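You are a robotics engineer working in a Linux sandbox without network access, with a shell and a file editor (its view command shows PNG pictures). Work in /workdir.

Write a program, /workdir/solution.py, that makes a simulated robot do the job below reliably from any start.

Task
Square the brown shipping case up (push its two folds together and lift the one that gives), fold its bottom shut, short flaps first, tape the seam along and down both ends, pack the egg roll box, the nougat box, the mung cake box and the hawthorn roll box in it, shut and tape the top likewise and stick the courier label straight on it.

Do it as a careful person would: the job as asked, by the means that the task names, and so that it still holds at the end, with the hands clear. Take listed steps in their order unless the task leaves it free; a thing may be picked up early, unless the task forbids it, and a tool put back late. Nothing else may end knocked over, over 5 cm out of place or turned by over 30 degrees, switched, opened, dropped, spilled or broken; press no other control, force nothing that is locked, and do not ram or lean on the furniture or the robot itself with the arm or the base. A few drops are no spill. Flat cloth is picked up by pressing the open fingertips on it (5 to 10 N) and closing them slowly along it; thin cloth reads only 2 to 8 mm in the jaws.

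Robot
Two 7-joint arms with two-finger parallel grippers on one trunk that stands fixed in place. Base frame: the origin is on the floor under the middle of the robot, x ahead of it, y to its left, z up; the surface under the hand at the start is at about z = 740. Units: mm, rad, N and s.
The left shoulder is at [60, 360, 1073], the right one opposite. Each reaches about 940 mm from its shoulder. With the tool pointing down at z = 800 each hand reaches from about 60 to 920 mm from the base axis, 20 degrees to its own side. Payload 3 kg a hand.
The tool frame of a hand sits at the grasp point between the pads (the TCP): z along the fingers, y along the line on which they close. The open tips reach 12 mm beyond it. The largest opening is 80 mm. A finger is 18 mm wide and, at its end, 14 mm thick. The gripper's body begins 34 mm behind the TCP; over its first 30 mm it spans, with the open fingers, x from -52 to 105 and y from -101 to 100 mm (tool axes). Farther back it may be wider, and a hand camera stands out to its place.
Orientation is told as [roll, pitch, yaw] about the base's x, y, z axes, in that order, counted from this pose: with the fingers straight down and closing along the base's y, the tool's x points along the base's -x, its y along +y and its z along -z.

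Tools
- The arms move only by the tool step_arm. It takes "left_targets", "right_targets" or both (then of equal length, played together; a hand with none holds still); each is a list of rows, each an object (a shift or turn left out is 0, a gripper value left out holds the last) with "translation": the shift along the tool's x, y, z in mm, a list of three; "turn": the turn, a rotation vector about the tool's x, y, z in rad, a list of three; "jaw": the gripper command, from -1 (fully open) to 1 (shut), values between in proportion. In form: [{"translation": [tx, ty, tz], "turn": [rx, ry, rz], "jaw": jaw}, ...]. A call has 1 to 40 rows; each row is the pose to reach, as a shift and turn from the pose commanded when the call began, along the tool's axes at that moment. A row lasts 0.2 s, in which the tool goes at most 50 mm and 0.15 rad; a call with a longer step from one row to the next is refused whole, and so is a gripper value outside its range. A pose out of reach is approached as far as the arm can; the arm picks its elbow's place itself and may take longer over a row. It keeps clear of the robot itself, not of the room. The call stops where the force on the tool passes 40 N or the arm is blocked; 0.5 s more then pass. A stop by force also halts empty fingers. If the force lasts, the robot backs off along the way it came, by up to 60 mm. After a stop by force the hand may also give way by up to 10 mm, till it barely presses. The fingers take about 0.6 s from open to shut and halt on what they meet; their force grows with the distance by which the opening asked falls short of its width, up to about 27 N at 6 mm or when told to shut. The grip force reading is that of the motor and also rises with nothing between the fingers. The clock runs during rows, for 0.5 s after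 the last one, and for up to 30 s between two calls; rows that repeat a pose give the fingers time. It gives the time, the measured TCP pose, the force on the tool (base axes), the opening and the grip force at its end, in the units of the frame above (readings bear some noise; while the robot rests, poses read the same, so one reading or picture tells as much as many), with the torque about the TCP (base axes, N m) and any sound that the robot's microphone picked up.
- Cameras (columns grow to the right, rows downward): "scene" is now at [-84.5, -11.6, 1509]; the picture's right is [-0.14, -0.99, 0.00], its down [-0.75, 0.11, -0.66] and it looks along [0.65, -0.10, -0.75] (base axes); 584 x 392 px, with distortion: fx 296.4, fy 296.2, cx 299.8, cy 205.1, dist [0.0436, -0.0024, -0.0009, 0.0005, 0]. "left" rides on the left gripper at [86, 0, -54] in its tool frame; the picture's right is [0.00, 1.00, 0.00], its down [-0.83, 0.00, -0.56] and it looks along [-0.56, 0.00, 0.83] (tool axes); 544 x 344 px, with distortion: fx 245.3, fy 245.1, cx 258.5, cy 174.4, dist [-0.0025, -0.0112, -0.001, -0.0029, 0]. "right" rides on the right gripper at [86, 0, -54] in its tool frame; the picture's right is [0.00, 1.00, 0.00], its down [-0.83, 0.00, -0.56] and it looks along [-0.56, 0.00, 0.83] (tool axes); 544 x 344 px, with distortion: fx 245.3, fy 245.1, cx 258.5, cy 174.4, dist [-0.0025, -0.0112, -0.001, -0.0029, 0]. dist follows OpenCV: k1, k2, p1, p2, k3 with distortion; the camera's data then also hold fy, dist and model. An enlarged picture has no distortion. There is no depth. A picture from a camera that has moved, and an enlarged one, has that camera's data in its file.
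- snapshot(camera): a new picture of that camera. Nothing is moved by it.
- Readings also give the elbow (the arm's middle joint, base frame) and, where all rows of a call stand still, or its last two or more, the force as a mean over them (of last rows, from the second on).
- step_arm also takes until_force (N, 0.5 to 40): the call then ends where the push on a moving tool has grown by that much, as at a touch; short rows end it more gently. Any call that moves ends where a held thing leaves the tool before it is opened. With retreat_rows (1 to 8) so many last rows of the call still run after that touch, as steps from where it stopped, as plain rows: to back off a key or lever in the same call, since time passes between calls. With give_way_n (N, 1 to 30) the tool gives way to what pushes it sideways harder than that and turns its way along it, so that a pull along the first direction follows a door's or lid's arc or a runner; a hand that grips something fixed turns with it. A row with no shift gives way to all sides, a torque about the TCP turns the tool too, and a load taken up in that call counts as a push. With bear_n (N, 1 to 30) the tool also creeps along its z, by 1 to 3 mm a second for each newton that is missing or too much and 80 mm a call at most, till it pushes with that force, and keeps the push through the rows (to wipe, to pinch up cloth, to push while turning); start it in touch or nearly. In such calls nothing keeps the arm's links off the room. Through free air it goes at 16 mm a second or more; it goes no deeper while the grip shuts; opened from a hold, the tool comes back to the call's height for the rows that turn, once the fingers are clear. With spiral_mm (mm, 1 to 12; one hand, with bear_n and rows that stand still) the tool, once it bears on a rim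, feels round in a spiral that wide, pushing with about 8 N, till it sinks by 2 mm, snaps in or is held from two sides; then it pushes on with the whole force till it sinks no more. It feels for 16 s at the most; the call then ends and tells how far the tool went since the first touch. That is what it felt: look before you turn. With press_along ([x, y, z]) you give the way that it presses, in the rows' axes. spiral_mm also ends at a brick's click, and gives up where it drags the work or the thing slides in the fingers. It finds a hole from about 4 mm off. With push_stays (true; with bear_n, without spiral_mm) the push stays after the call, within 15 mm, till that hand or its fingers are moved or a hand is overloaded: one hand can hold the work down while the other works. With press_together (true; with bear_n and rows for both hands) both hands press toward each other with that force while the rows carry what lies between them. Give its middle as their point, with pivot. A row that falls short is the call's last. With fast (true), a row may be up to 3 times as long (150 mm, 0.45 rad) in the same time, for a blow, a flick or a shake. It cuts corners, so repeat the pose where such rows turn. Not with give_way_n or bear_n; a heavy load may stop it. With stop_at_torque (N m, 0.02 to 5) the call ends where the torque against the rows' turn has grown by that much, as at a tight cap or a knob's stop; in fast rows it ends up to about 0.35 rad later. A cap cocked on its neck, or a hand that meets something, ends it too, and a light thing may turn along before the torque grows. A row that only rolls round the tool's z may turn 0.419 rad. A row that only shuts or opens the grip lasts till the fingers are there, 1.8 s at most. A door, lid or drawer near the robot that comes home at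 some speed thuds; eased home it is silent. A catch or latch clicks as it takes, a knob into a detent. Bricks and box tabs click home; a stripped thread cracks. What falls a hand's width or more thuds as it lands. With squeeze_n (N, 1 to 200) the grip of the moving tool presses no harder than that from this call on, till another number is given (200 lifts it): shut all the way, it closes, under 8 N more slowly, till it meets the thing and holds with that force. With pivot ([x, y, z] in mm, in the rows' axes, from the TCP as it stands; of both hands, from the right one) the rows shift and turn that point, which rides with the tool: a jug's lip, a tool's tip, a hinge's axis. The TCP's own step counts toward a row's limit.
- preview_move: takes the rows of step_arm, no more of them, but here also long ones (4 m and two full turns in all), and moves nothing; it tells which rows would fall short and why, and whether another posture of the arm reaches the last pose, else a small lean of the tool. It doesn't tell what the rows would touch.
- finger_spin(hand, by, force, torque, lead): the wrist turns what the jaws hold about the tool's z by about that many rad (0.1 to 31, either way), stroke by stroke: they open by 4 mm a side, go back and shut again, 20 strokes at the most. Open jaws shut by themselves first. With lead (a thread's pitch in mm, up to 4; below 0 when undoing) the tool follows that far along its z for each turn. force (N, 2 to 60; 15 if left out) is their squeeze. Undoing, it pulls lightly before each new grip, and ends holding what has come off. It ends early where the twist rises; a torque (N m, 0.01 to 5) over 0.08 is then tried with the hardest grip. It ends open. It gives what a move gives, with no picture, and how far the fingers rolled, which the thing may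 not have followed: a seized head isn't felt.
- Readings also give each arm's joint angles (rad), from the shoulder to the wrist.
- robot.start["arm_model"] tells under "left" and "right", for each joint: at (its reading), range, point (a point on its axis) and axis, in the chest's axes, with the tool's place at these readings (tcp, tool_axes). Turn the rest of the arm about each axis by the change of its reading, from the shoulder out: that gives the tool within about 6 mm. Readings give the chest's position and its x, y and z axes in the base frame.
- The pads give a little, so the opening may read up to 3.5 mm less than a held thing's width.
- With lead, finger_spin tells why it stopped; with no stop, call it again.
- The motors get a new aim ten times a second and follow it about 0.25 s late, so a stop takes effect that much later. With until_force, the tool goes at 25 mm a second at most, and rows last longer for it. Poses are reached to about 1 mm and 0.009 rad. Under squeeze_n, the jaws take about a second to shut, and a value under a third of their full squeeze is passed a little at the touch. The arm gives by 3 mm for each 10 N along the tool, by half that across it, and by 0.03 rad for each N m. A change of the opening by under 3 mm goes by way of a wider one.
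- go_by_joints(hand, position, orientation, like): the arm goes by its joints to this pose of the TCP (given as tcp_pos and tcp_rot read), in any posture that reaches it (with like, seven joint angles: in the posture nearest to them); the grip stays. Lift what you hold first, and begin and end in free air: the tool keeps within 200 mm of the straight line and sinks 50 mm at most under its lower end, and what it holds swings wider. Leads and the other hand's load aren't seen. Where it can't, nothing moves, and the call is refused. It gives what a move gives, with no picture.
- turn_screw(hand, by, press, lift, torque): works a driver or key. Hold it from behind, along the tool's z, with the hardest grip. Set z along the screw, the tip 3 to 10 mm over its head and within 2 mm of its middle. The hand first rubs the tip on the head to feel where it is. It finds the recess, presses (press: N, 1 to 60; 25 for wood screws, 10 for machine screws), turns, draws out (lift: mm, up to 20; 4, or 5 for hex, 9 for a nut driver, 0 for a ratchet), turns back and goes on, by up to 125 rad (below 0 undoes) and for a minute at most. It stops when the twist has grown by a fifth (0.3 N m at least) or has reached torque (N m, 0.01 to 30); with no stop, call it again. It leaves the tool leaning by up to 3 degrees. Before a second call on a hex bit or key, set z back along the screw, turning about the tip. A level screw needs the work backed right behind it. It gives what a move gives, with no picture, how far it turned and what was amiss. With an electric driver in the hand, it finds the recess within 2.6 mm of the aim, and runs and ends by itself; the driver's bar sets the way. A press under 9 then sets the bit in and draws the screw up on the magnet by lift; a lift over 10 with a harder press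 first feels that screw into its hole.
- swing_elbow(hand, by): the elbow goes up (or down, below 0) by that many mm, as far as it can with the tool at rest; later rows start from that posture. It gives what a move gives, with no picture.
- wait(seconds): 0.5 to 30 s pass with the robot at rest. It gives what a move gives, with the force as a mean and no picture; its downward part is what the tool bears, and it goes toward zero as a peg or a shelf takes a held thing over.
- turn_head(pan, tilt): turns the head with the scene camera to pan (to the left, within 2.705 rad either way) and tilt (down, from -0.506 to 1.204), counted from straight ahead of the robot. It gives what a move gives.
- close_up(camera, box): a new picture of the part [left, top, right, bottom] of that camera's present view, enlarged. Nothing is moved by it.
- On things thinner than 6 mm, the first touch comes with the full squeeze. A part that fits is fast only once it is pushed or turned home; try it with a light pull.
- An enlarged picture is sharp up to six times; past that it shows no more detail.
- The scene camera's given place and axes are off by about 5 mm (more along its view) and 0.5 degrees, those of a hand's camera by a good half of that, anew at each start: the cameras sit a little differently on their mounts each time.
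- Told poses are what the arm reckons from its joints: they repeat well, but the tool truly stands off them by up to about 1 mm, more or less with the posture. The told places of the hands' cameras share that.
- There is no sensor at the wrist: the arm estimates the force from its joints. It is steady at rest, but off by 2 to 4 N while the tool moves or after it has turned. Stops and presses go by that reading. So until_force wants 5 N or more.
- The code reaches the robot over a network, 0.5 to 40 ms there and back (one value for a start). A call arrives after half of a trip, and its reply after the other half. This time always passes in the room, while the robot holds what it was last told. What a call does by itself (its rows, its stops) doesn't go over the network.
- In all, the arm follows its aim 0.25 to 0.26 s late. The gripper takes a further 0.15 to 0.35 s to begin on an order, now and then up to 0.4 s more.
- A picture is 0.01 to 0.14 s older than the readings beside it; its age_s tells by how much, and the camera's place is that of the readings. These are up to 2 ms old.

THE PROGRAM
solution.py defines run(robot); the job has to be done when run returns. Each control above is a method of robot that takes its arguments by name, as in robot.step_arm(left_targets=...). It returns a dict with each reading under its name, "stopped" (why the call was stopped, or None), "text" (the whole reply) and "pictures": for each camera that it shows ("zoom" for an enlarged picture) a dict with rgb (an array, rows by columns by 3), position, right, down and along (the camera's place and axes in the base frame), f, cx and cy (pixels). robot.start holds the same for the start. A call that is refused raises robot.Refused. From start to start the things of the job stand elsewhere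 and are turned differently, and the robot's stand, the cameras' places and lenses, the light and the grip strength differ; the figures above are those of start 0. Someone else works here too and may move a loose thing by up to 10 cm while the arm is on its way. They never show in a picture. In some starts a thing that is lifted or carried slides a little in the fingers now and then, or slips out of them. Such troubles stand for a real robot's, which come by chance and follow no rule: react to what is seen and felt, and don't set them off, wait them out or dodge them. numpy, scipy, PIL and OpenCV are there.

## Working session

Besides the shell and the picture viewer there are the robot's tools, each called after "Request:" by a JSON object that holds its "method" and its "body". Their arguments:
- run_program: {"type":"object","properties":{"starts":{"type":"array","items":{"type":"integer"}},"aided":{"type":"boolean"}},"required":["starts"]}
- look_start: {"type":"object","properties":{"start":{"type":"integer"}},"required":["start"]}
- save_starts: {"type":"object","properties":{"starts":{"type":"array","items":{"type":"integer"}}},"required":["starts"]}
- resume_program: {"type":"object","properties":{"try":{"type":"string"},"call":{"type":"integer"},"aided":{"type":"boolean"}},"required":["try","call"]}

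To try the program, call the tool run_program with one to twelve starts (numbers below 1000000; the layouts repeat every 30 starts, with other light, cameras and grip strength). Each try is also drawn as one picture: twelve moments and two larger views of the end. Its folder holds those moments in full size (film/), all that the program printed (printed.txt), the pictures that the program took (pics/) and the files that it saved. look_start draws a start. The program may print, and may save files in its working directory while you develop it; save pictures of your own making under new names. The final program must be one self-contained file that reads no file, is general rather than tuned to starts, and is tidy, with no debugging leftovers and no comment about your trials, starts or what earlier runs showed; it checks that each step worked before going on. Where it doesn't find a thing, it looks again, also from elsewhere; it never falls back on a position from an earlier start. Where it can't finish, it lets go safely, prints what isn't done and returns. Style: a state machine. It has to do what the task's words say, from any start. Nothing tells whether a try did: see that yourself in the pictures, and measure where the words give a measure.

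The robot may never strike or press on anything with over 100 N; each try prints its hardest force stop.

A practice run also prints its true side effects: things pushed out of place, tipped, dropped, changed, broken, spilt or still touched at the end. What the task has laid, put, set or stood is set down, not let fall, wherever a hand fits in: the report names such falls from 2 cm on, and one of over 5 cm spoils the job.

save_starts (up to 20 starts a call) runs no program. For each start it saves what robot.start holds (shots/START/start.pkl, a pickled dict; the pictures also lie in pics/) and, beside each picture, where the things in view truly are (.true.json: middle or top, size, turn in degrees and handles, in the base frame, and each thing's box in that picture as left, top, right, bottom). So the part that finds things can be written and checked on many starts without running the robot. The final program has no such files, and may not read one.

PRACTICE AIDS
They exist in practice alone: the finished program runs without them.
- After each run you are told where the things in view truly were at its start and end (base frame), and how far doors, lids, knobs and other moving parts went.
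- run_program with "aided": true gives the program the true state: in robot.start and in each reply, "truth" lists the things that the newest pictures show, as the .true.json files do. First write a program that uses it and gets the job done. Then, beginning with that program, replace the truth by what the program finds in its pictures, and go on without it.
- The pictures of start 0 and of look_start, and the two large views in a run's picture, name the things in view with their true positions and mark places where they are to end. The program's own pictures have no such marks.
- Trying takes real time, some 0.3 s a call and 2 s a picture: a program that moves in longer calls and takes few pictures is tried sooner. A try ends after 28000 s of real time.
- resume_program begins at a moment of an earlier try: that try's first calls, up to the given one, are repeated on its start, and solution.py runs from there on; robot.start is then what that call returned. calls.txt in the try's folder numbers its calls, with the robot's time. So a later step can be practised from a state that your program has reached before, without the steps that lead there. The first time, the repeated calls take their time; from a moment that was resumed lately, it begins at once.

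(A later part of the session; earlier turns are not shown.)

View /tmp/m.png

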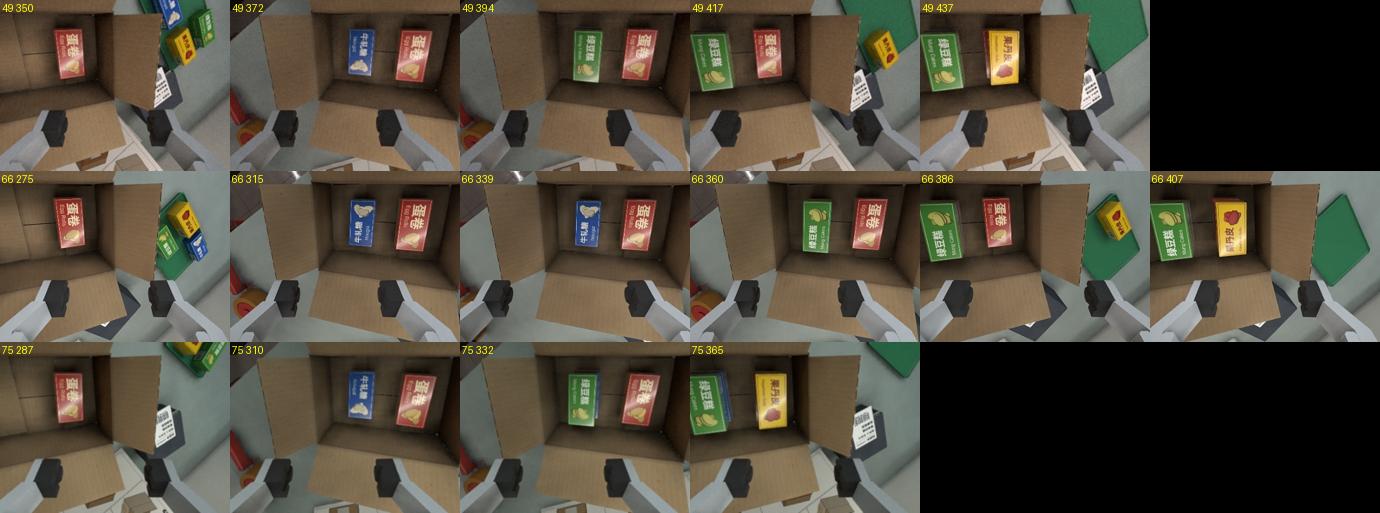

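View /workdir/runs/084_start75/film.png

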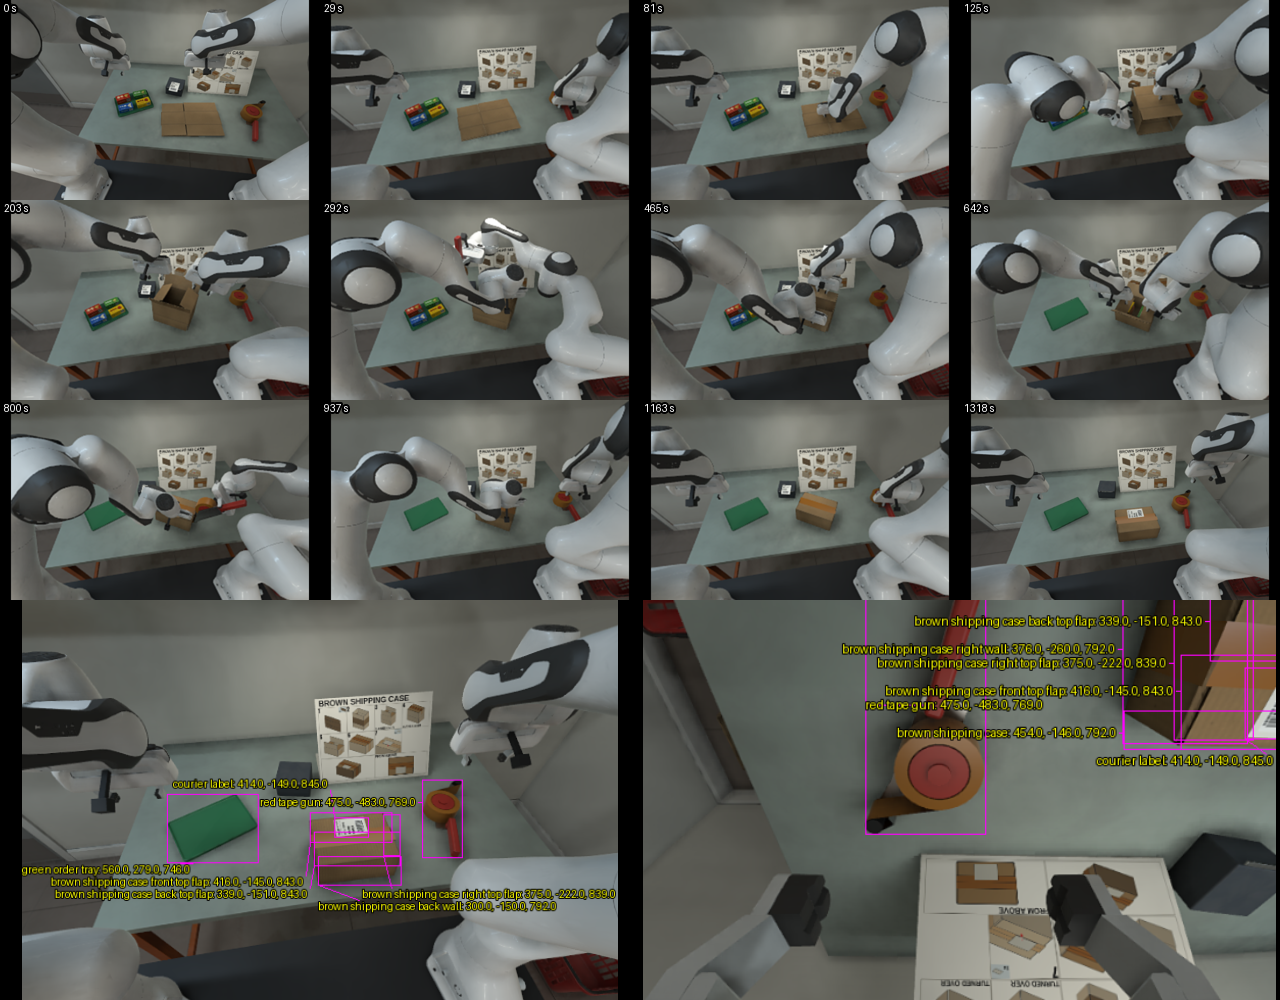

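```bash
cd /workdir && md5sum solution.py
```

```text
e8b28258ca92281235dbbe77d1f92942  solution.py
```

Request:
{"method": "run_program", "body": {"starts": [60,61,63,65,67,70,71,72,74,76], "aided": false}}

```text
start 60: the program ran to its end; ended at 957 s after 469 calls; force stops 0; side effects: none; picture: runs/085_start60/film.png
truly, at the start (base frame, mm): brown shipping case middle [445.0, -213.0, 742.0], turned -74.0 degrees; egg roll box middle [613.0, 237.0, 767.0], turned -82.0 degrees; brown shipping case inside top [402.0, -225.0, 818.0], turned -74.0 degrees; nougat box middle [530.0, 229.0, 763.0], turned -87.0 degrees; mung cake box middle [624.0, 119.0, 765.0], turned -88.0 degrees; hawthorn roll box middle [540.0, 112.0, 766.0], turned -83.0 degrees; courier label middle [695.0, -168.0, 815.0], turned -65.0 degrees; green order tray middle [577.0, 174.0, 746.0], turned -175.0 degrees; brown shipping case left top flap middle [517.0, -157.0, 748.0], turned to 0.0 degrees (shut 90.0, open 0.0); brown shipping case front top flap middle [530.0, -190.0, 742.0], turned to 0.0 degrees (shut 90.0, open 0.0); brown shipping case left wall middle [435.0, -180.0, 748.0], turned to 2.0 degrees (shut 90.0, open 0.0); brown shipping case back top flap middle [571.0, -334.0, 751.0], turned to 0.0 degrees (shut 90.0, open 0.0); brown shipping case back wall middle [485.0, -358.0, 751.0], turned to 178.0 degrees (shut 90.0, open 0.0); brown shipping case left bottom flap middle [354.0, -202.0, 748.0], turned to 0.0 degrees (shut 90.0, open 0.0); brown shipping case front bottom flap middle [359.0, -237.0, 742.0], turned to 0.0 degrees (shut 90.0, open 0.0); brown shipping case back bottom flap middle [400.0, -382.0, 751.0], turned to 0.0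 degrees (shut 90.0, open 0.0)
truly, at the end (base frame, mm): brown shipping case middle [454.0, -144.0, 792.0], turned -90.0 degrees; courier label middle [415.0, -144.0, 845.0], turned 0.0 degrees; red tape gun middle [469.0, -618.0, 769.0], turned -20.0 degrees; brown shipping case right top flap middle [375.0, -220.0, 839.0], turned to 89.7 degrees (shut 90.0, open 0.0); brown shipping case right wall middle [376.0, -258.0, 792.0], turned to 87.5 degrees (shut 90.0, open 0.0); green order tray middle [577.0, 174.0, 746.0], turned -175.0 degrees; brown shipping case front top flap middle [416.0, -144.0, 843.0], turned to 90.1 degrees (shut 90.0, open 0.0); brown shipping case back top flap middle [338.0, -150.0, 843.0], turned to 90.0 degrees (shut 90.0, open 0.0); shipping case leaflet middle [805.0, -502.0, 873.0], turned -89.0 degrees; brown shipping case back wall middle [300.0, -149.0, 792.0], turned to 92.5 degrees (shut 90.0, open 0.0)
truly, parts that move: brown shipping case left top flap turns from 90 (shut) to 0 (open) degrees: 0 at the start, -61.8 to 102.6 on the way, 89.7 at the end; brown shipping case front top flap turns from 90 (shut) to 0 (open) degrees: 0 at the start, -86.4 to 90.4 on the way, 90.1 at the end; brown shipping case left wall turns from 90 (shut) to 0 (open) degrees: 2 at the start, 2 to 134.2 on the way, 87.5 at the end; brown shipping case back top flap turns from 90 (shut) to 0 (open) degrees: 0 at the start, -86.6 to 90.3 on the way, 90 at the end; brown shipping case back wall turns from 90 (shut) to 0 (open) degrees: 178 at the start, 45.8 to 178 on the way, 92.5 at the end; brown shipping case left bottom flap turns from 90 (shut) to 0 (open) degrees: 0 at the start, 0 to 118.5 on the way, 89.7 at the end; brown shipping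 case front bottom flap turns from 90 (shut) to 0 (open) degrees: 0 at the start, -62.1 to 90.3 on the way, 90 at the end; brown shipping case back bottom flap turns from 90 (shut) to 0 (open) degrees: 0 at the start, -63.2 to 90.4 on the way, 90 at the end

start 61: the program ran to its end; ended at 1058 s after 529 calls; force stops 0; side effects: none; picture: runs/085_start61/film.png
truly, at the start (base frame, mm): brown shipping case middle [487.0, -141.0, 742.0], turned -67.0 degrees; egg roll box middle [569.0, 226.0, 767.0], turned -87.0 degrees; brown shipping case inside top [446.0, -159.0, 818.0], turned -67.0 degrees; nougat box middle [485.0, 226.0, 763.0], turned -92.0 degrees; mung cake box middle [569.0, 108.0, 765.0], turned -93.0 degrees; hawthorn roll box middle [485.0, 108.0, 766.0], turned -88.0 degrees; courier label middle [725.0, -110.0, 815.0], turned -82.0 degrees; brown shipping case back wall middle [546.0, -279.0, 751.0], turned to 178.0 degrees (shut 90.0, open 0.0); brown shipping case back top flap middle [628.0, -244.0, 751.0], turned to 0.0 degrees (shut 90.0, open 0.0); brown shipping case back bottom flap middle [465.0, -314.0, 751.0], turned to 0.0 degrees (shut 90.0, open 0.0); brown shipping case left wall middle [473.0, -109.0, 748.0], turned to 2.0 degrees (shut 90.0, open 0.0); brown shipping case front top flap middle [568.0, -106.0, 742.0], turned to 0.0 degrees (shut 90.0, open 0.0); brown shipping case front bottom flap middle [405.0, -177.0, 742.0], turned to 0.0 degrees (shut 90.0, open 0.0); brown shipping case left top flap middle [551.0, -75.0, 748.0], turned to 0.0 degrees (shut 90.0, open 0.0); brown shipping case left bottom flap middle [395.0, -143.0, 748.0], turned to 0.0 degrees (shut 90.0, open 0.0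); green order tray middle [527.0, 167.0, 746.0], turned -180.0 degrees
truly, at the end (base frame, mm): brown shipping case middle [462.0, -145.0, 792.0], turned -90.0 degrees; courier label middle [424.0, -151.0, 845.0], turned 0.0 degrees; red tape gun middle [535.0, -465.0, 769.0], turned -10.0 degrees; brown shipping case right top flap middle [383.0, -221.0, 839.0], turned to 89.7 degrees (shut 90.0, open 0.0); brown shipping case right wall middle [384.0, -259.0, 792.0], turned to 87.6 degrees (shut 90.0, open 0.0); green order tray middle [527.0, 167.0, 746.0], turned -180.0 degrees; brown shipping case front top flap middle [423.0, -145.0, 843.0], turned to 90.0 degrees (shut 90.0, open 0.0); brown shipping case back top flap middle [346.0, -150.0, 843.0], turned to 89.8 degrees (shut 90.0, open 0.0); brown shipping case back wall middle [308.0, -150.0, 792.0], turned to 92.4 degrees (shut 90.0, open 0.0)
truly, parts that move: brown shipping case back wall turns from 90 (shut) to 0 (open) degrees: 178 at the start, 45.7 to 178 on the way, 92.4 at the end; brown shipping case back top flap turns from 90 (shut) to 0 (open) degrees: 0 at the start, -87.8 to 90.1 on the way, 89.8 at the end; brown shipping case back bottom flap turns from 90 (shut) to 0 (open) degrees: 0 at the start, -64.1 to 90.4 on the way, 90 at the end; brown shipping case left wall turns from 90 (shut) to 0 (open) degrees: 2 at the start, 2 to 134.3 on the way, 87.6 at the end; brown shipping case front top flap turns from 90 (shut) to 0 (open) degrees: 0 at the start, -86.9 to 90.4 on the way, 90 at the end; brown shipping case front bottom flap turns from 90 (shut) to 0 (open) degrees: 0 at the start, -62.8 to 90.3 on the way, 90 at the end; brown shipping case left top flap turns from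 90 (shut) to 0 (open) degrees: 0 at the start, -58.6 to 102.6 on the way, 89.7 at the end; brown shipping case left bottom flap turns from 90 (shut) to 0 (open) degrees: 0 at the start, 0 to 119 on the way, 89.7 at the end
Setback while laying the tape gun aside: a move was cut short (stopped in row 2 (right hand): the held thing left the tool; the commanded pose is now the measured one).

start 63: the program ran to its end; ended at 975 s after 463 calls; force stops 0; side effects: none; picture: runs/085_start63/film.png
truly, at the start (base frame, mm): brown shipping case middle [496.0, -64.0, 742.0], turned -123.0 degrees; egg roll box middle [496.0, 334.0, 767.0], turned -109.0 degrees; brown shipping case inside top [459.0, -40.0, 818.0], turned -123.0 degrees; nougat box middle [418.0, 365.0, 763.0], turned -114.0 degrees; mung cake box middle [452.0, 224.0, 765.0], turned -115.0 degrees; hawthorn roll box middle [374.0, 256.0, 766.0], turned -110.0 degrees; courier label middle [698.0, -9.0, 815.0], turned -80.0 degrees; brown shipping case back top flap middle [488.0, -238.0, 751.0], turned to 0.0 degrees (shut 90.0, open 0.0); brown shipping case front top flap middle [570.0, -113.0, 742.0], turned to 0.0 degrees (shut 90.0, open 0.0); brown shipping case left top flap middle [586.0, -82.0, 748.0], turned to 0.0 degrees (shut 90.0, open 0.0); green order tray middle [435.0, 295.0, 746.0], turned 158.0 degrees; brown shipping case back wall middle [414.0, -190.0, 751.0], turned to 178.0 degrees (shut 90.0, open 0.0); brown shipping case left wall middle [515.0, -35.0, 748.0], turned to 2.0 degrees (shut 90.0, open 0.0); shipping case leaflet middle [789.0, -375.0, 873.0], turned -99.0 degrees; red tape gun middle [465.0, -416.0, 769.0], turned -12.0 degrees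; brown shipping case back bottom flap middle [340.0, -141.0, 751.0], turned to 0.0 degrees (shut 90.0, open 0.0)
truly, at the end (base frame, mm): brown shipping case middle [459.0, -146.0, 792.0], turned -91.0 degrees; courier label middle [419.0, -143.0, 845.0], turned -1.0 degrees; red tape gun middle [465.0, -414.0, 769.0], turned -11.0 degrees; green order tray middle [435.0, 295.0, 746.0], turned 158.0 degrees; brown shipping case right top flap middle [379.0, -221.0, 839.0], turned to 89.7 degrees (shut 90.0, open 0.0); brown shipping case right wall middle [379.0, -259.0, 792.0], turned to 87.5 degrees (shut 90.0, open 0.0); brown shipping case front top flap middle [420.0, -145.0, 843.0], turned to 90.0 degrees (shut 90.0, open 0.0); brown shipping case back top flap middle [343.0, -150.0, 843.0], turned to 89.7 degrees (shut 90.0, open 0.0); shipping case leaflet middle [789.0, -375.0, 873.0], turned -99.0 degrees; brown shipping case back wall middle [305.0, -149.0, 792.0], turned to 92.5 degrees (shut 90.0, open 0.0)
truly, parts that move: brown shipping case back top flap turns from 90 (shut) to 0 (open) degrees: 0 at the start, -87.8 to 90.3 on the way, 89.7 at the end; brown shipping case front top flap turns from 90 (shut) to 0 (open) degrees: 0 at the start, -87.7 to 90.4 on the way, 90 at the end; brown shipping case left top flap turns from 90 (shut) to 0 (open) degrees: 0 at the start, -60.9 to 102.7 on the way, 89.7 at the end; brown shipping case back wall turns from 90 (shut) to 0 (open) degrees: 178 at the start, 45.6 to 178 on the way, 92.5 at the end; brown shipping case left wall turns from 90 (shut) to 0 (open) degrees: 2 at the start, 2 to 134.4 on the way, 87.5 at the end; brown shipping case back bottom flap turns from 90 (shut) to 0 (open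) degrees: 0 at the start, -64 to 90.4 on the way, 90 at the end; brown shipping case left bottom flap turns from 90 (shut) to 0 (open) degrees: 0 at the start, 0 to 118.5 on the way, 89.7 at the end; brown shipping case right top flap turns from 90 (shut) to 0 (open) degrees: -0 at the start, -64.8 to 106.3 on the way, 89.7 at the end

start 65: the program ran to its end; ended at 1005 s after 483 calls; force stops 0; side effects: none; picture: runs/085_start65/film.png
truly, at the start (base frame, mm): egg roll box middle [652.0, 170.0, 767.0], turned -129.0 degrees; brown shipping case inside top [447.0, -206.0, 818.0], turned -79.0 degrees; nougat box middle [590.0, 226.0, 763.0], turned -134.0 degrees; mung cake box middle [574.0, 82.0, 765.0], turned -135.0 degrees; hawthorn roll box middle [511.0, 138.0, 766.0], turned -130.0 degrees; courier label middle [691.0, -154.0, 815.0], turned -82.0 degrees; green order tray middle [582.0, 154.0, 746.0], turned 138.0 degrees; brown shipping case back bottom flap middle [433.0, -361.0, 751.0], turned to 0.0 degrees (shut 90.0, open 0.0); brown shipping case front bottom flap middle [404.0, -214.0, 742.0], turned to 0.0 degrees (shut 90.0, open 0.0); brown shipping case back wall middle [520.0, -344.0, 751.0], turned to 178.0 degrees (shut 90.0, open 0.0); brown shipping case left bottom flap middle [401.0, -179.0, 748.0], turned to 0.0 degrees (shut 90.0, open 0.0); brown shipping case left wall middle [484.0, -162.0, 748.0], turned to 2.0 degrees (shut 90.0, open 0.0); brown shipping case back top flap middle [607.0, -326.0, 751.0], turned to 0.0 degrees (shut 90.0, open 0.0); brown shipping case front top flap middle [578.0, -179.0, 742.0], turned to 0.0 degrees (shut 90.0, open 0.0); brown shipping case left top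 flap middle [567.0, -146.0, 748.0], turned to 0.0 degrees (shut 90.0, open 0.0); label feeder middle [729.0, -148.0, 777.0], turned -82.0 degrees
truly, at the end (base frame, mm): brown shipping case middle [455.0, -140.0, 792.0], turned -89.0 degrees; courier label middle [418.0, -139.0, 845.0], turned 0.0 degrees; red tape gun middle [553.0, -586.0, 769.0], turned 25.0 degrees; brown shipping case right top flap middle [377.0, -218.0, 839.0], turned to 89.7 degrees (shut 90.0, open 0.0); brown shipping case right wall middle [379.0, -256.0, 792.0], turned to 87.5 degrees (shut 90.0, open 0.0); green order tray middle [582.0, 154.0, 746.0], turned 138.0 degrees; brown shipping case front top flap middle [417.0, -140.0, 843.0], turned to 90.0 degrees (shut 90.0, open 0.0); brown shipping case back top flap middle [340.0, -147.0, 843.0], turned to 89.8 degrees (shut 90.0, open 0.0); brown shipping case back wall middle [301.0, -148.0, 792.0], turned to 92.5 degrees (shut 90.0, open 0.0); brown shipping case left wall middle [377.0, -32.0, 792.0], turned to 87.5 degrees (shut 90.0, open 0.0)
truly, parts that move: brown shipping case back bottom flap turns from 90 (shut) to 0 (open) degrees: 0 at the start, -63.4 to 90.4 on the way, 90 at the end; brown shipping case front bottom flap turns from 90 (shut) to 0 (open) degrees: 0 at the start, -62.7 to 90.3 on the way, 90 at the end; brown shipping case back wall turns from 90 (shut) to 0 (open) degrees: 178 at the start, 45.2 to 178 on the way, 92.5 at the end; brown shipping case left bottom flap turns from 90 (shut) to 0 (open) degrees: 0 at the start, 0 to 118.1 on the way, 89.7 at the end; brown shipping case left wall turns from 90 (shut) to 0 (open) degrees: 2 at the start, 2 to 134.8 on the way, 87.5 at the end;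 brown shipping case back top flap turns from 90 (shut) to 0 (open) degrees: 0 at the start, -87.6 to 90.2 on the way, 89.8 at the end; brown shipping case front top flap turns from 90 (shut) to 0 (open) degrees: 0 at the start, -87 to 90.4 on the way, 90 at the end; brown shipping case left top flap turns from 90 (shut) to 0 (open) degrees: 0 at the start, -64.7 to 102.6 on the way, 89.7 at the end

start 67: the program ran to its end; ended at 985 s after 622 calls; force stops 0; side effects: none; picture: runs/085_start67/film.png
truly, at the start (base frame, mm): brown shipping case middle [496.0, -237.0, 742.0], turned -54.0 degrees; egg roll box middle [513.0, 72.0, 767.0], turned 149.0 degrees; brown shipping case inside top [460.0, -263.0, 818.0], turned -54.0 degrees; nougat box middle [560.0, 141.0, 763.0], turned 144.0 degrees; mung cake box middle [415.0, 138.0, 765.0], turned 143.0 degrees; hawthorn roll box middle [462.0, 207.0, 766.0], turned 148.0 degrees; courier label middle [689.0, -215.0, 815.0], turned -82.0 degrees; green order tray middle [488.0, 140.0, 746.0], turned 56.0 degrees; brown shipping case left top flap middle [545.0, -159.0, 748.0], turned to 0.0 degrees (shut 90.0, open 0.0); brown shipping case back wall middle [584.0, -359.0, 751.0], turned to 178.0 degrees (shut 90.0, open 0.0); brown shipping case back top flap middle [656.0, -307.0, 751.0], turned to 0.0 degrees (shut 90.0, open 0.0); brown shipping case back bottom flap middle [511.0, -411.0, 751.0], turned to 0.0 degrees (shut 90.0, open 0.0); brown shipping case front top flap middle [568.0, -185.0, 742.0], turned to 0.0 degrees (shut 90.0, open 0.0); brown shipping case left wall middle [476.0, -209.0, 748.0], turned to 2.0 degrees (shut 90.0, open 0.0); label feeder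 middle [727.0, -210.0, 777.0], turned -82.0 degrees; brown shipping case front bottom flap middle [424.0, -289.0, 742.0], turned to 0.0 degrees (shut 90.0, open 0.0)
truly, at the end (base frame, mm): brown shipping case middle [502.0, -264.0, 792.0], turned -121.0 degrees; egg roll box middle [462.0, -183.0, 766.0], turned 150.0 degrees; brown shipping case inside top [436.0, -225.0, 748.0], turned -121.0 degrees; nougat box middle [412.0, -262.0, 762.0], turned 150.0 degrees; mung cake box middle [415.0, 138.0, 765.0], turned 143.0 degrees; hawthorn roll box middle [462.0, 207.0, 766.0], turned 148.0 degrees; courier label middle [689.0, -215.0, 815.0], turned -82.0 degrees; brown shipping case right top flap middle [368.0, -342.0, 872.0], turned to -31.8 degrees (shut 90.0, open 0.0); brown shipping case front top flap middle [525.0, -277.0, 871.0], turned to -43.1 degrees (shut 90.0, open 0.0); brown shipping case right wall middle [378.0, -324.0, 792.0], turned to 87.6 degrees (shut 90.0, open 0.0); red tape gun middle [506.0, -588.0, 769.0], turned -1.0 degrees; brown shipping case right bottom flap middle [396.0, -290.0, 746.0], turned to 89.7 degrees (shut 90.0, open 0.0); brown shipping case back top flap middle [344.0, -178.0, 871.0], turned to -43.8 degrees (shut 90.0, open 0.0); green order tray middle [488.0, 140.0, 746.0], turned 56.0 degrees; brown shipping case front bottom flap middle [469.0, -245.0, 742.0], turned to 90.1 degrees (shut 90.0, open 0.0); brown shipping case back wall middle [367.0, -191.0, 792.0], turned to 92.4 degrees (shut 90.0, open 0.0)
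truly, parts that move: brown shipping case left top flap turns from 90 (shut) to 0 (open) degrees: 0 at the start, -57.8 to 0 on the way, -27 at the end; brown shipping case back wall turns from 90 (shut) to 0 (open) degrees: 178 at the start, 45.6 to 178 on the way, 92.4 at the end; brown shipping case back top flap turns from 90 (shut) to 0 (open) degrees: 0 at the start, -87.7 to 3.2 on the way, -43.8 at the end; brown shipping case back bottom flap turns from 90 (shut) to 0 (open) degrees: 0 at the start, -63.4 to 90.4 on the way, 90 at the end; brown shipping case front top flap turns from 90 (shut) to 0 (open) degrees: 0 at the start, -86.4 to 0.9 on the way, -43.1 at the end; brown shipping case left wall turns from 90 (shut) to 0 (open) degrees: 2 at the start, 2 to 134.4 on the way, 87.6 at the end; brown shipping case front bottom flap turns from 90 (shut) to 0 (open) degrees: 0 at the start, -63.2 to 90.3 on the way, 90.1 at the end; brown shipping case left bottom flap turns from 90 (shut) to 0 (open) degrees: 0 at the start, 0 to 118.4 on the way, 89.8 at the end
Setback while packing the boxes: the mung cake box is not in the fingers.
Setback while packing the boxes: the mung cake box is not in the fingers.
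Setback while packing the boxes: the mung cake box is not in the fingers.
Setback while packing the boxes: the mung cake box is not in the fingers.
Setback while packing the boxes: the mung cake box is not in the fingers.
Setback while packing the boxes: the mung cake box is not in the fingers.
Not done: packing the boxes, folding the top shut, taping the top, sticking the label on.

start 70: the program ran to its end; ended at 1001 s after 480 calls; force stops 0; side effects: none; picture: runs/085_start70/film.png
truly, at the start (base frame, mm): egg roll box middle [633.0, 158.0, 767.0], turned -145.0 degrees; brown shipping case inside top [443.0, -161.0, 818.0], turned -80.0 degrees; nougat box middle [589.0, 229.0, 763.0], turned -150.0 degrees; mung cake box middle [533.0, 95.0, 765.0], turned -151.0 degrees; hawthorn roll box middle [489.0, 166.0, 766.0], turned -146.0 degrees; courier label middle [678.0, -115.0, 815.0], turned -95.0 degrees; brown shipping case back wall middle [512.0, -302.0, 751.0], turned to 178.0 degrees (shut 90.0, open 0.0); brown shipping case back bottom flap middle [424.0, -317.0, 751.0], turned to 0.0 degrees (shut 90.0, open 0.0); brown shipping case left wall middle [481.0, -119.0, 748.0], turned to 2.0 degrees (shut 90.0, open 0.0); brown shipping case front bottom flap middle [399.0, -169.0, 742.0], turned to 0.0 degrees (shut 90.0, open 0.0); brown shipping case left bottom flap middle [397.0, -134.0, 748.0], turned to 0.0 degrees (shut 90.0, open 0.0); brown shipping case back top flap middle [599.0, -287.0, 751.0], turned to 0.0 degrees (shut 90.0, open 0.0); brown shipping case front top flap middle [574.0, -139.0, 742.0], turned to 0.0 degrees (shut 90.0, open 0.0); brown shipping case left top flap middle [564.0,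 -105.0, 748.0], turned to 0.0 degrees (shut 90.0, open 0.0); green order tray middle [561.0, 162.0, 746.0], turned 122.0 degrees; label feeder middle [716.0, -118.0, 777.0], turned -95.0 degrees
truly, at the end (base frame, mm): brown shipping case middle [456.0, -145.0, 792.0], turned -91.0 degrees; courier label middle [417.0, -143.0, 845.0], turned 0.0 degrees; red tape gun middle [427.0, -522.0, 769.0], turned 6.0 degrees; brown shipping case right top flap middle [377.0, -221.0, 839.0], turned to 89.7 degrees (shut 90.0, open 0.0); brown shipping case right wall middle [378.0, -260.0, 792.0], turned to 87.5 degrees (shut 90.0, open 0.0); green order tray middle [561.0, 162.0, 746.0], turned 122.0 degrees; brown shipping case front top flap middle [418.0, -145.0, 843.0], turned to 90.0 degrees (shut 90.0, open 0.0); brown shipping case back top flap middle [341.0, -151.0, 843.0], turned to 89.8 degrees (shut 90.0, open 0.0); shipping case leaflet middle [804.0, -434.0, 873.0], turned -86.0 degrees; brown shipping case back wall middle [303.0, -150.0, 792.0], turned to 92.5 degrees (shut 90.0, open 0.0)
truly, parts that move: brown shipping case back wall turns from 90 (shut) to 0 (open) degrees: 178 at the start, 45.7 to 178 on the way, 92.5 at the end; brown shipping case back bottom flap turns from 90 (shut) to 0 (open) degrees: 0 at the start, -64.1 to 90.4 on the way, 90 at the end; brown shipping case left wall turns from 90 (shut) to 0 (open) degrees: 2 at the start, 2 to 134.3 on the way, 87.5 at the end; brown shipping case front bottom flap turns from 90 (shut) to 0 (open) degrees: 0 at the start, -63.3 to 90.2 on the way, 90 at the end; brown shipping case left bottom flap turns from 90 (shut) to 0 (open) degrees: 0 at the start, 0 to 116.1 on the way,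 89.7 at the end; brown shipping case back top flap turns from 90 (shut) to 0 (open) degrees: 0 at the start, -87 to 90.1 on the way, 89.8 at the end; brown shipping case front top flap turns from 90 (shut) to 0 (open) degrees: 0 at the start, -87.2 to 90.4 on the way, 90 at the end; brown shipping case left top flap turns from 90 (shut) to 0 (open) degrees: 0 at the start, -62.8 to 102.6 on the way, 89.7 at the end

start 71: the program ran to its end; ended at 986 s after 478 calls; force stops 0; side effects: none; picture: runs/085_start71/film.png
truly, at the start (base frame, mm): brown shipping case middle [435.0, -166.0, 742.0], turned -77.0 degrees; egg roll box middle [665.0, 208.0, 767.0], turned -137.0 degrees; brown shipping case inside top [391.0, -176.0, 818.0], turned -77.0 degrees; nougat box middle [612.0, 273.0, 763.0], turned -142.0 degrees; mung cake box middle [575.0, 133.0, 765.0], turned -143.0 degrees; hawthorn roll box middle [521.0, 197.0, 766.0], turned -138.0 degrees; courier label middle [719.0, -103.0, 815.0], turned -95.0 degrees; brown shipping case back top flap middle [554.0, -293.0, 751.0], turned to 0.0 degrees (shut 90.0, open 0.0); brown shipping case back wall middle [467.0, -312.0, 751.0], turned to 178.0 degrees (shut 90.0, open 0.0); green order tray middle [593.0, 203.0, 746.0], turned 130.0 degrees; shipping case leaflet middle [820.0, -426.0, 873.0], turned -100.0 degrees; red tape gun middle [503.0, -557.0, 769.0], turned -13.0 degrees; brown shipping case back bottom flap middle [380.0, -332.0, 751.0], turned to 0.0 degrees (shut 90.0, open 0.0); brown shipping case front top flap middle [521.0, -147.0, 742.0], turned to 0.0 degrees (shut 90.0, open 0.0); brown shipping case left top flap middle [510.0, -113.0, 748.0],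 turned to 0.0 degrees (shut 90.0, open 0.0); brown shipping case left wall middle [427.0, -132.0, 748.0], turned to 2.0 degrees (shut 90.0, open 0.0)
truly, at the end (base frame, mm): brown shipping case middle [454.0, -145.0, 792.0], turned -90.0 degrees; courier label middle [414.0, -144.0, 845.0], turned 0.0 degrees; red tape gun middle [502.0, -557.0, 769.0], turned -13.0 degrees; brown shipping case right top flap middle [375.0, -221.0, 839.0], turned to 89.7 degrees (shut 90.0, open 0.0); brown shipping case right wall middle [377.0, -259.0, 792.0], turned to 87.5 degrees (shut 90.0, open 0.0); green order tray middle [593.0, 203.0, 746.0], turned 130.0 degrees; brown shipping case front top flap middle [416.0, -144.0, 843.0], turned to 90.0 degrees (shut 90.0, open 0.0); brown shipping case back top flap middle [339.0, -150.0, 843.0], turned to 89.8 degrees (shut 90.0, open 0.0); brown shipping case back wall middle [301.0, -150.0, 792.0], turned to 92.5 degrees (shut 90.0, open 0.0); shipping case leaflet middle [820.0, -426.0, 873.0], turned -100.0 degrees
truly, parts that move: brown shipping case back top flap turns from 90 (shut) to 0 (open) degrees: 0 at the start, -87.5 to 90.3 on the way, 89.8 at the end; brown shipping case back wall turns from 90 (shut) to 0 (open) degrees: 178 at the start, 45.5 to 178 on the way, 92.5 at the end; brown shipping case back bottom flap turns from 90 (shut) to 0 (open) degrees: 0 at the start, -63.4 to 90.5 on the way, 90 at the end; brown shipping case front top flap turns from 90 (shut) to 0 (open) degrees: 0 at the start, -87.8 to 90.4 on the way, 90 at the end; brown shipping case left top flap turns from 90 (shut) to 0 (open) degrees: 0 at the start, -61.7 to 102.6 on the way, 89.7 at the end; brown shipping case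 left wall turns from 90 (shut) to 0 (open) degrees: 2 at the start, 2 to 134.5 on the way, 87.5 at the end; brown shipping case front bottom flap turns from 90 (shut) to 0 (open) degrees: 0 at the start, -63.2 to 90.3 on the way, 90 at the end; brown shipping case left bottom flap turns from 90 (shut) to 0 (open) degrees: 0 at the start, 0 to 116.7 on the way, 89.7 at the end

start 72: the program ran to its end; ended at 955 s after 472 calls; force stops 0; side effects: none; picture: runs/085_start72/film.png
truly, at the start (base frame, mm): brown shipping case middle [502.0, -144.0, 742.0], turned -92.0 degrees; egg roll box middle [466.0, 271.0, 767.0], turned -29.0 degrees; brown shipping case inside top [457.0, -143.0, 818.0], turned -92.0 degrees; nougat box middle [421.0, 200.0, 763.0], turned -34.0 degrees; mung cake box middle [566.0, 209.0, 765.0], turned -35.0 degrees; hawthorn roll box middle [522.0, 138.0, 766.0], turned -30.0 degrees; courier label middle [763.0, -52.0, 815.0], turned -93.0 degrees; green order tray middle [494.0, 204.0, 746.0], turned -122.0 degrees; brown shipping case back wall middle [498.0, -294.0, 751.0], turned to 178.0 degrees (shut 90.0, open 0.0); brown shipping case back bottom flap middle [409.0, -291.0, 751.0], turned to 0.0 degrees (shut 90.0, open 0.0); brown shipping case back top flap middle [587.0, -296.0, 751.0], turned to 0.0 degrees (shut 90.0, open 0.0); brown shipping case front bottom flap middle [413.0, -141.0, 742.0], turned to 0.0 degrees (shut 90.0, open 0.0); brown shipping case left wall middle [503.0, -109.0, 748.0], turned to 2.0 degrees (shut 90.0, open 0.0); brown shipping case left bottom flap middle [418.0, -106.0, 748.0], turned to 0.0 degrees (shut 90.0, open 0.0); brown shipping case front top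 flap middle [591.0, -146.0, 742.0], turned to 0.0 degrees (shut 90.0, open 0.0); red tape gun middle [509.0, -470.0, 769.0], turned -4.0 degrees
truly, at the end (base frame, mm): brown shipping case middle [458.0, -146.0, 792.0], turned -91.0 degrees; courier label middle [417.0, -145.0, 845.0], turned -1.0 degrees; red tape gun middle [508.0, -469.0, 769.0], turned -4.0 degrees; brown shipping case right top flap middle [378.0, -222.0, 839.0], turned to 89.7 degrees (shut 90.0, open 0.0); green order tray middle [494.0, 204.0, 746.0], turned -122.0 degrees; brown shipping case right wall middle [379.0, -260.0, 792.0], turned to 87.5 degrees (shut 90.0, open 0.0); brown shipping case front top flap middle [419.0, -146.0, 843.0], turned to 90.0 degrees (shut 90.0, open 0.0); brown shipping case back top flap middle [342.0, -150.0, 843.0], turned to 89.7 degrees (shut 90.0, open 0.0); brown shipping case back wall middle [304.0, -150.0, 792.0], turned to 92.5 degrees (shut 90.0, open 0.0)
truly, parts that move: brown shipping case back wall turns from 90 (shut) to 0 (open) degrees: 178 at the start, 45.4 to 178 on the way, 92.5 at the end; brown shipping case back bottom flap turns from 90 (shut) to 0 (open) degrees: 0 at the start, -63.1 to 90.4 on the way, 90 at the end; brown shipping case back top flap turns from 90 (shut) to 0 (open) degrees: 0 at the start, -87.5 to 90.3 on the way, 89.7 at the end; brown shipping case front bottom flap turns from 90 (shut) to 0 (open) degrees: 0 at the start, -63 to 90.3 on the way, 90 at the end; brown shipping case left wall turns from 90 (shut) to 0 (open) degrees: 2 at the start, 2 to 134.6 on the way, 87.5 at the end; brown shipping case left bottom flap turns from 90 (shut) to 0 (open) degrees: 0 at the start, 0 to 117.4 on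 the way, 89.7 at the end; brown shipping case front top flap turns from 90 (shut) to 0 (open) degrees: 0 at the start, -87.4 to 90.4 on the way, 90 at the end; brown shipping case right bottom flap turns from 90 (shut) to 0 (open) degrees: -0 at the start, -0 to 117.3 on the way, 89.7 at the end

start 74: the program ran to its end; ended at 1042 s after 489 calls; force stops 0; side effects: none; picture: runs/085_start74/film.png
truly, at the start (base frame, mm): egg roll box middle [503.0, 123.0, 767.0], turned 48.0 degrees; brown shipping case inside top [390.0, -191.0, 818.0], turned -67.0 degrees; nougat box middle [563.0, 63.0, 763.0], turned 43.0 degrees; mung cake box middle [587.0, 206.0, 765.0], turned 42.0 degrees; hawthorn roll box middle [646.0, 146.0, 766.0], turned 47.0 degrees; courier label middle [673.0, -94.0, 815.0], turned -91.0 degrees; green order tray middle [575.0, 134.0, 746.0], turned -45.0 degrees; shipping case leaflet middle [791.0, -431.0, 873.0], turned -86.0 degrees; brown shipping case back top flap middle [570.0, -278.0, 751.0], turned to 0.0 degrees (shut 90.0, open 0.0); brown shipping case back wall middle [488.0, -312.0, 751.0], turned to 178.0 degrees (shut 90.0, open 0.0); brown shipping case back bottom flap middle [406.0, -346.0, 751.0], turned to 0.0 degrees (shut 90.0, open 0.0); red tape gun middle [498.0, -568.0, 769.0], turned -27.0 degrees; brown shipping case front top flap middle [513.0, -140.0, 742.0], turned to 0.0 degrees (shut 90.0, open 0.0); label feeder middle [711.0, -94.0, 777.0], turned -91.0 degrees; brown shipping case left top flap middle [496.0, -109.0, 748.0], turned to 0.0 degrees (shut 90.0, open 0.0); brown shipping case left wall middle [417.0, -141.0, 748.0], turned to 2.0 degrees (shut 90.0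, open 0.0)
truly, at the end (base frame, mm): brown shipping case middle [455.0, -146.0, 792.0], turned -91.0 degrees; courier label middle [416.0, -153.0, 845.0], turned -1.0 degrees; red tape gun middle [492.0, -568.0, 769.0], turned -27.0 degrees; brown shipping case right top flap middle [376.0, -222.0, 839.0], turned to 89.7 degrees (shut 90.0, open 0.0); brown shipping case right wall middle [377.0, -260.0, 792.0], turned to 87.5 degrees (shut 90.0, open 0.0); brown shipping case front top flap middle [417.0, -145.0, 843.0], turned to 89.9 degrees (shut 90.0, open 0.0); green order tray middle [575.0, 134.0, 746.0], turned -45.0 degrees; brown shipping case back top flap middle [339.0, -151.0, 843.0], turned to 89.7 degrees (shut 90.0, open 0.0); shipping case leaflet middle [791.0, -431.0, 873.0], turned -86.0 degrees; brown shipping case back wall middle [301.0, -150.0, 792.0], turned to 92.5 degrees (shut 90.0, open 0.0)
truly, parts that move: brown shipping case back top flap turns from 90 (shut) to 0 (open) degrees: 0 at the start, -86.7 to 90.3 on the way, 89.7 at the end; brown shipping case back wall turns from 90 (shut) to 0 (open) degrees: 178 at the start, 45.3 to 178 on the way, 92.5 at the end; brown shipping case back bottom flap turns from 90 (shut) to 0 (open) degrees: 0 at the start, -64.3 to 90.4 on the way, 90 at the end; brown shipping case front top flap turns from 90 (shut) to 0 (open) degrees: 0 at the start, -87.7 to 90.4 on the way, 89.9 at the end; brown shipping case left top flap turns from 90 (shut) to 0 (open) degrees: 0 at the start, -63.3 to 102.6 on the way, 89.7 at the end; brown shipping case left wall turns from 90 (shut) to 0 (open) degrees: 2 at the start, 2 to 134.7 on the way, 87.5 at the end; brown shipping case front bottom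 flap turns from 90 (shut) to 0 (open) degrees: 0 at the start, -63.4 to 90.3 on the way, 90 at the end; brown shipping case left bottom flap turns from 90 (shut) to 0 (open) degrees: 0 at the start, 0 to 116.9 on the way, 89.7 at the end

start 76: the program ran to its end; ended at 1186 s after 580 calls; force stops 0; side effects: none; picture: runs/085_start76/film.png
truly, at the start (base frame, mm): brown shipping case middle [475.0, -178.0, 742.0], turned -97.0 degrees; egg roll box middle [624.0, 137.0, 767.0], turned -135.0 degrees; brown shipping case inside top [431.0, -172.0, 818.0], turned -97.0 degrees; nougat box middle [568.0, 200.0, 763.0], turned -140.0 degrees; mung cake box middle [536.0, 59.0, 765.0], turned -141.0 degrees; hawthorn roll box middle [480.0, 121.0, 766.0], turned -136.0 degrees; courier label middle [662.0, -160.0, 815.0], turned -90.0 degrees; green order tray middle [552.0, 129.0, 746.0], turned 132.0 degrees; brown shipping case back wall middle [456.0, -326.0, 751.0], turned to 178.0 degrees (shut 90.0, open 0.0); brown shipping case back top flap middle [544.0, -337.0, 751.0], turned to 0.0 degrees (shut 90.0, open 0.0); brown shipping case left wall middle [479.0, -143.0, 748.0], turned to 2.0 degrees (shut 90.0, open 0.0); brown shipping case front top flap middle [563.0, -189.0, 742.0], turned to 0.0 degrees (shut 90.0, open 0.0); brown shipping case left top flap middle [564.0, -153.0, 748.0], turned to 0.0 degrees (shut 90.0, open 0.0); brown shipping case back bottom flap middle [368.0, -315.0, 751.0], turned to 0.0 degrees (shut 90.0, open 0.0); brown shipping case front bottom flap middle [387.0, -166.0, 742.0], turned to 0.0 degrees (shut 90.0, open 0.0); brown shipping case left bottom flap middle [395.0, -132.0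, 748.0], turned to 0.0 degrees (shut 90.0, open 0.0)
truly, at the end (base frame, mm): brown shipping case middle [455.0, -146.0, 792.0], turned -90.0 degrees; courier label middle [414.0, -152.0, 845.0], turned 0.0 degrees; red tape gun middle [466.0, -591.0, 769.0], turned 0.0 degrees; brown shipping case right top flap middle [377.0, -223.0, 839.0], turned to 89.8 degrees (shut 90.0, open 0.0); brown shipping case right wall middle [378.0, -261.0, 792.0], turned to 87.6 degrees (shut 90.0, open 0.0); green order tray middle [552.0, 129.0, 746.0], turned 132.0 degrees; brown shipping case front top flap middle [417.0, -146.0, 843.0], turned to 90.1 degrees (shut 90.0, open 0.0); brown shipping case back top flap middle [340.0, -152.0, 843.0], turned to 90.0 degrees (shut 90.0, open 0.0); brown shipping case back wall middle [301.0, -152.0, 792.0], turned to 92.4 degrees (shut 90.0, open 0.0); shipping case leaflet middle [821.0, -460.0, 873.0], turned -90.0 degrees
truly, parts that move: brown shipping case back wall turns from 90 (shut) to 0 (open) degrees: 178 at the start, 45.6 to 178 on the way, 92.4 at the end; brown shipping case back top flap turns from 90 (shut) to 0 (open) degrees: 0 at the start, -87.2 to 90.3 on the way, 90 at the end; brown shipping case left wall turns from 90 (shut) to 0 (open) degrees: 2 at the start, 2 to 134.4 on the way, 87.6 at the end; brown shipping case front top flap turns from 90 (shut) to 0 (open) degrees: 0 at the start, -87.6 to 90.4 on the way, 90.1 at the end; brown shipping case left top flap turns from 90 (shut) to 0 (open) degrees: 0 at the start, -61.9 to 102.6 on the way, 89.8 at the end; brown shipping case back bottom flap turns from 90 (shut) to 0 (open) degrees: 0 at the start, -64.1 to 90.4 on the way, 90 at the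 end; brown shipping case front bottom flap turns from 90 (shut) to 0 (open) degrees: 0 at the start, -63 to 90.3 on the way, 90 at the end; brown shipping case left bottom flap turns from 90 (shut) to 0 (open) degrees: 0 at the start, 0 to 117.6 on the way, 89.7 at the end
Setback while packing the boxes: a move was cut short (stopped in row 9 (left hand): the held thing left the tool; the commanded pose is now the measured one).
Setback while taping the top: a move was cut short (stopped in row 7 (right hand): the held thing left the tool; the commanded pose is now the measured one).
```

```bash
cd /workdir && md5sum solution.py && python3 dev/chk.py 085 && ls runs/085_start67 && cat runs/085_start67/printed.txt && tail -60 runs/085_start67/calls.txt | cut -c1-220
```

```text
e8b28258ca92281235dbbe77d1f92942  solution.py
calls.txt
film
film.png
pics
printed.txt
solution.py
Setback while packing the boxes: the mung cake box is not in the fingers.
Setback while packing the boxes: the mung cake box is not in the fingers.
Setback while packing the boxes: the mung cake box is not in the fingers.
Setback while packing the boxes: the mung cake box is not in the fingers.
Setback while packing the boxes: the mung cake box is not in the fingers.
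Setback while packing the boxes: the mung cake box is not in the fingers.
Not done: packing the boxes, folding the top shut, taping the top, sticking the label on.
563 922.0 s step_arm
564 922.7 s go_by_joints
565 922.8 s close_up
566 925.3 s step_arm
567 926.5 s step_arm
568 926.5 s snapshot
569 927.6 s step_arm
570 927.6 s snapshot
571 930.8 s step_arm
572 931.6 s go_by_joints
573 931.6 s close_up
574 934.2 s step_arm
575 935.3 s step_arm
576 935.3 s snapshot
577 936.5 s step_arm
578 936.6 s snapshot
579 939.7 s step_arm
580 940.4 s go_by_joints
581 940.4 s close_up
582 943.0 s step_arm
583 944.1 s step_arm
584 944.1 s snapshot
585 945.4 s step_arm
586 945.5 s snapshot
587 948.6 s step_arm
588 949.4 s go_by_joints
589 949.4 s close_up
590 951.8 s step_arm
591 952.9 s step_arm
592 952.9 s snapshot
593 954.1 s step_arm
594 954.1 s snapshot
595 957.4 s step_arm
596 958.1 s go_by_joints
597 959.0 s step_arm
598 959.8 s go_by_joints
599 960.7 s step_arm
600 961.4 s go_by_joints
601 961.4 s close_up
602 964.2 s step_arm
603 965.3 s step_arm
604 965.3 s snapshot
605 966.4 s step_arm
606 966.4 s snapshot
607 967.3 s step_arm
608 969.8 s step_arm
609 972.3 s step_arm
610 972.3 s snapshot
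611 973.9 s step_arm
612 973.9 s snapshot
613 974.7 s step_arm
614 976.0 s step_arm
615 976.0 s snapshot
616 976.8 s step_arm
617 978.7 s step_arm
618 981.0 s step_arm
619 982.1 s step_arm
620 984.3 s step_arm
621 985.0 s go_by_joints
622 985.0 s close_up
```

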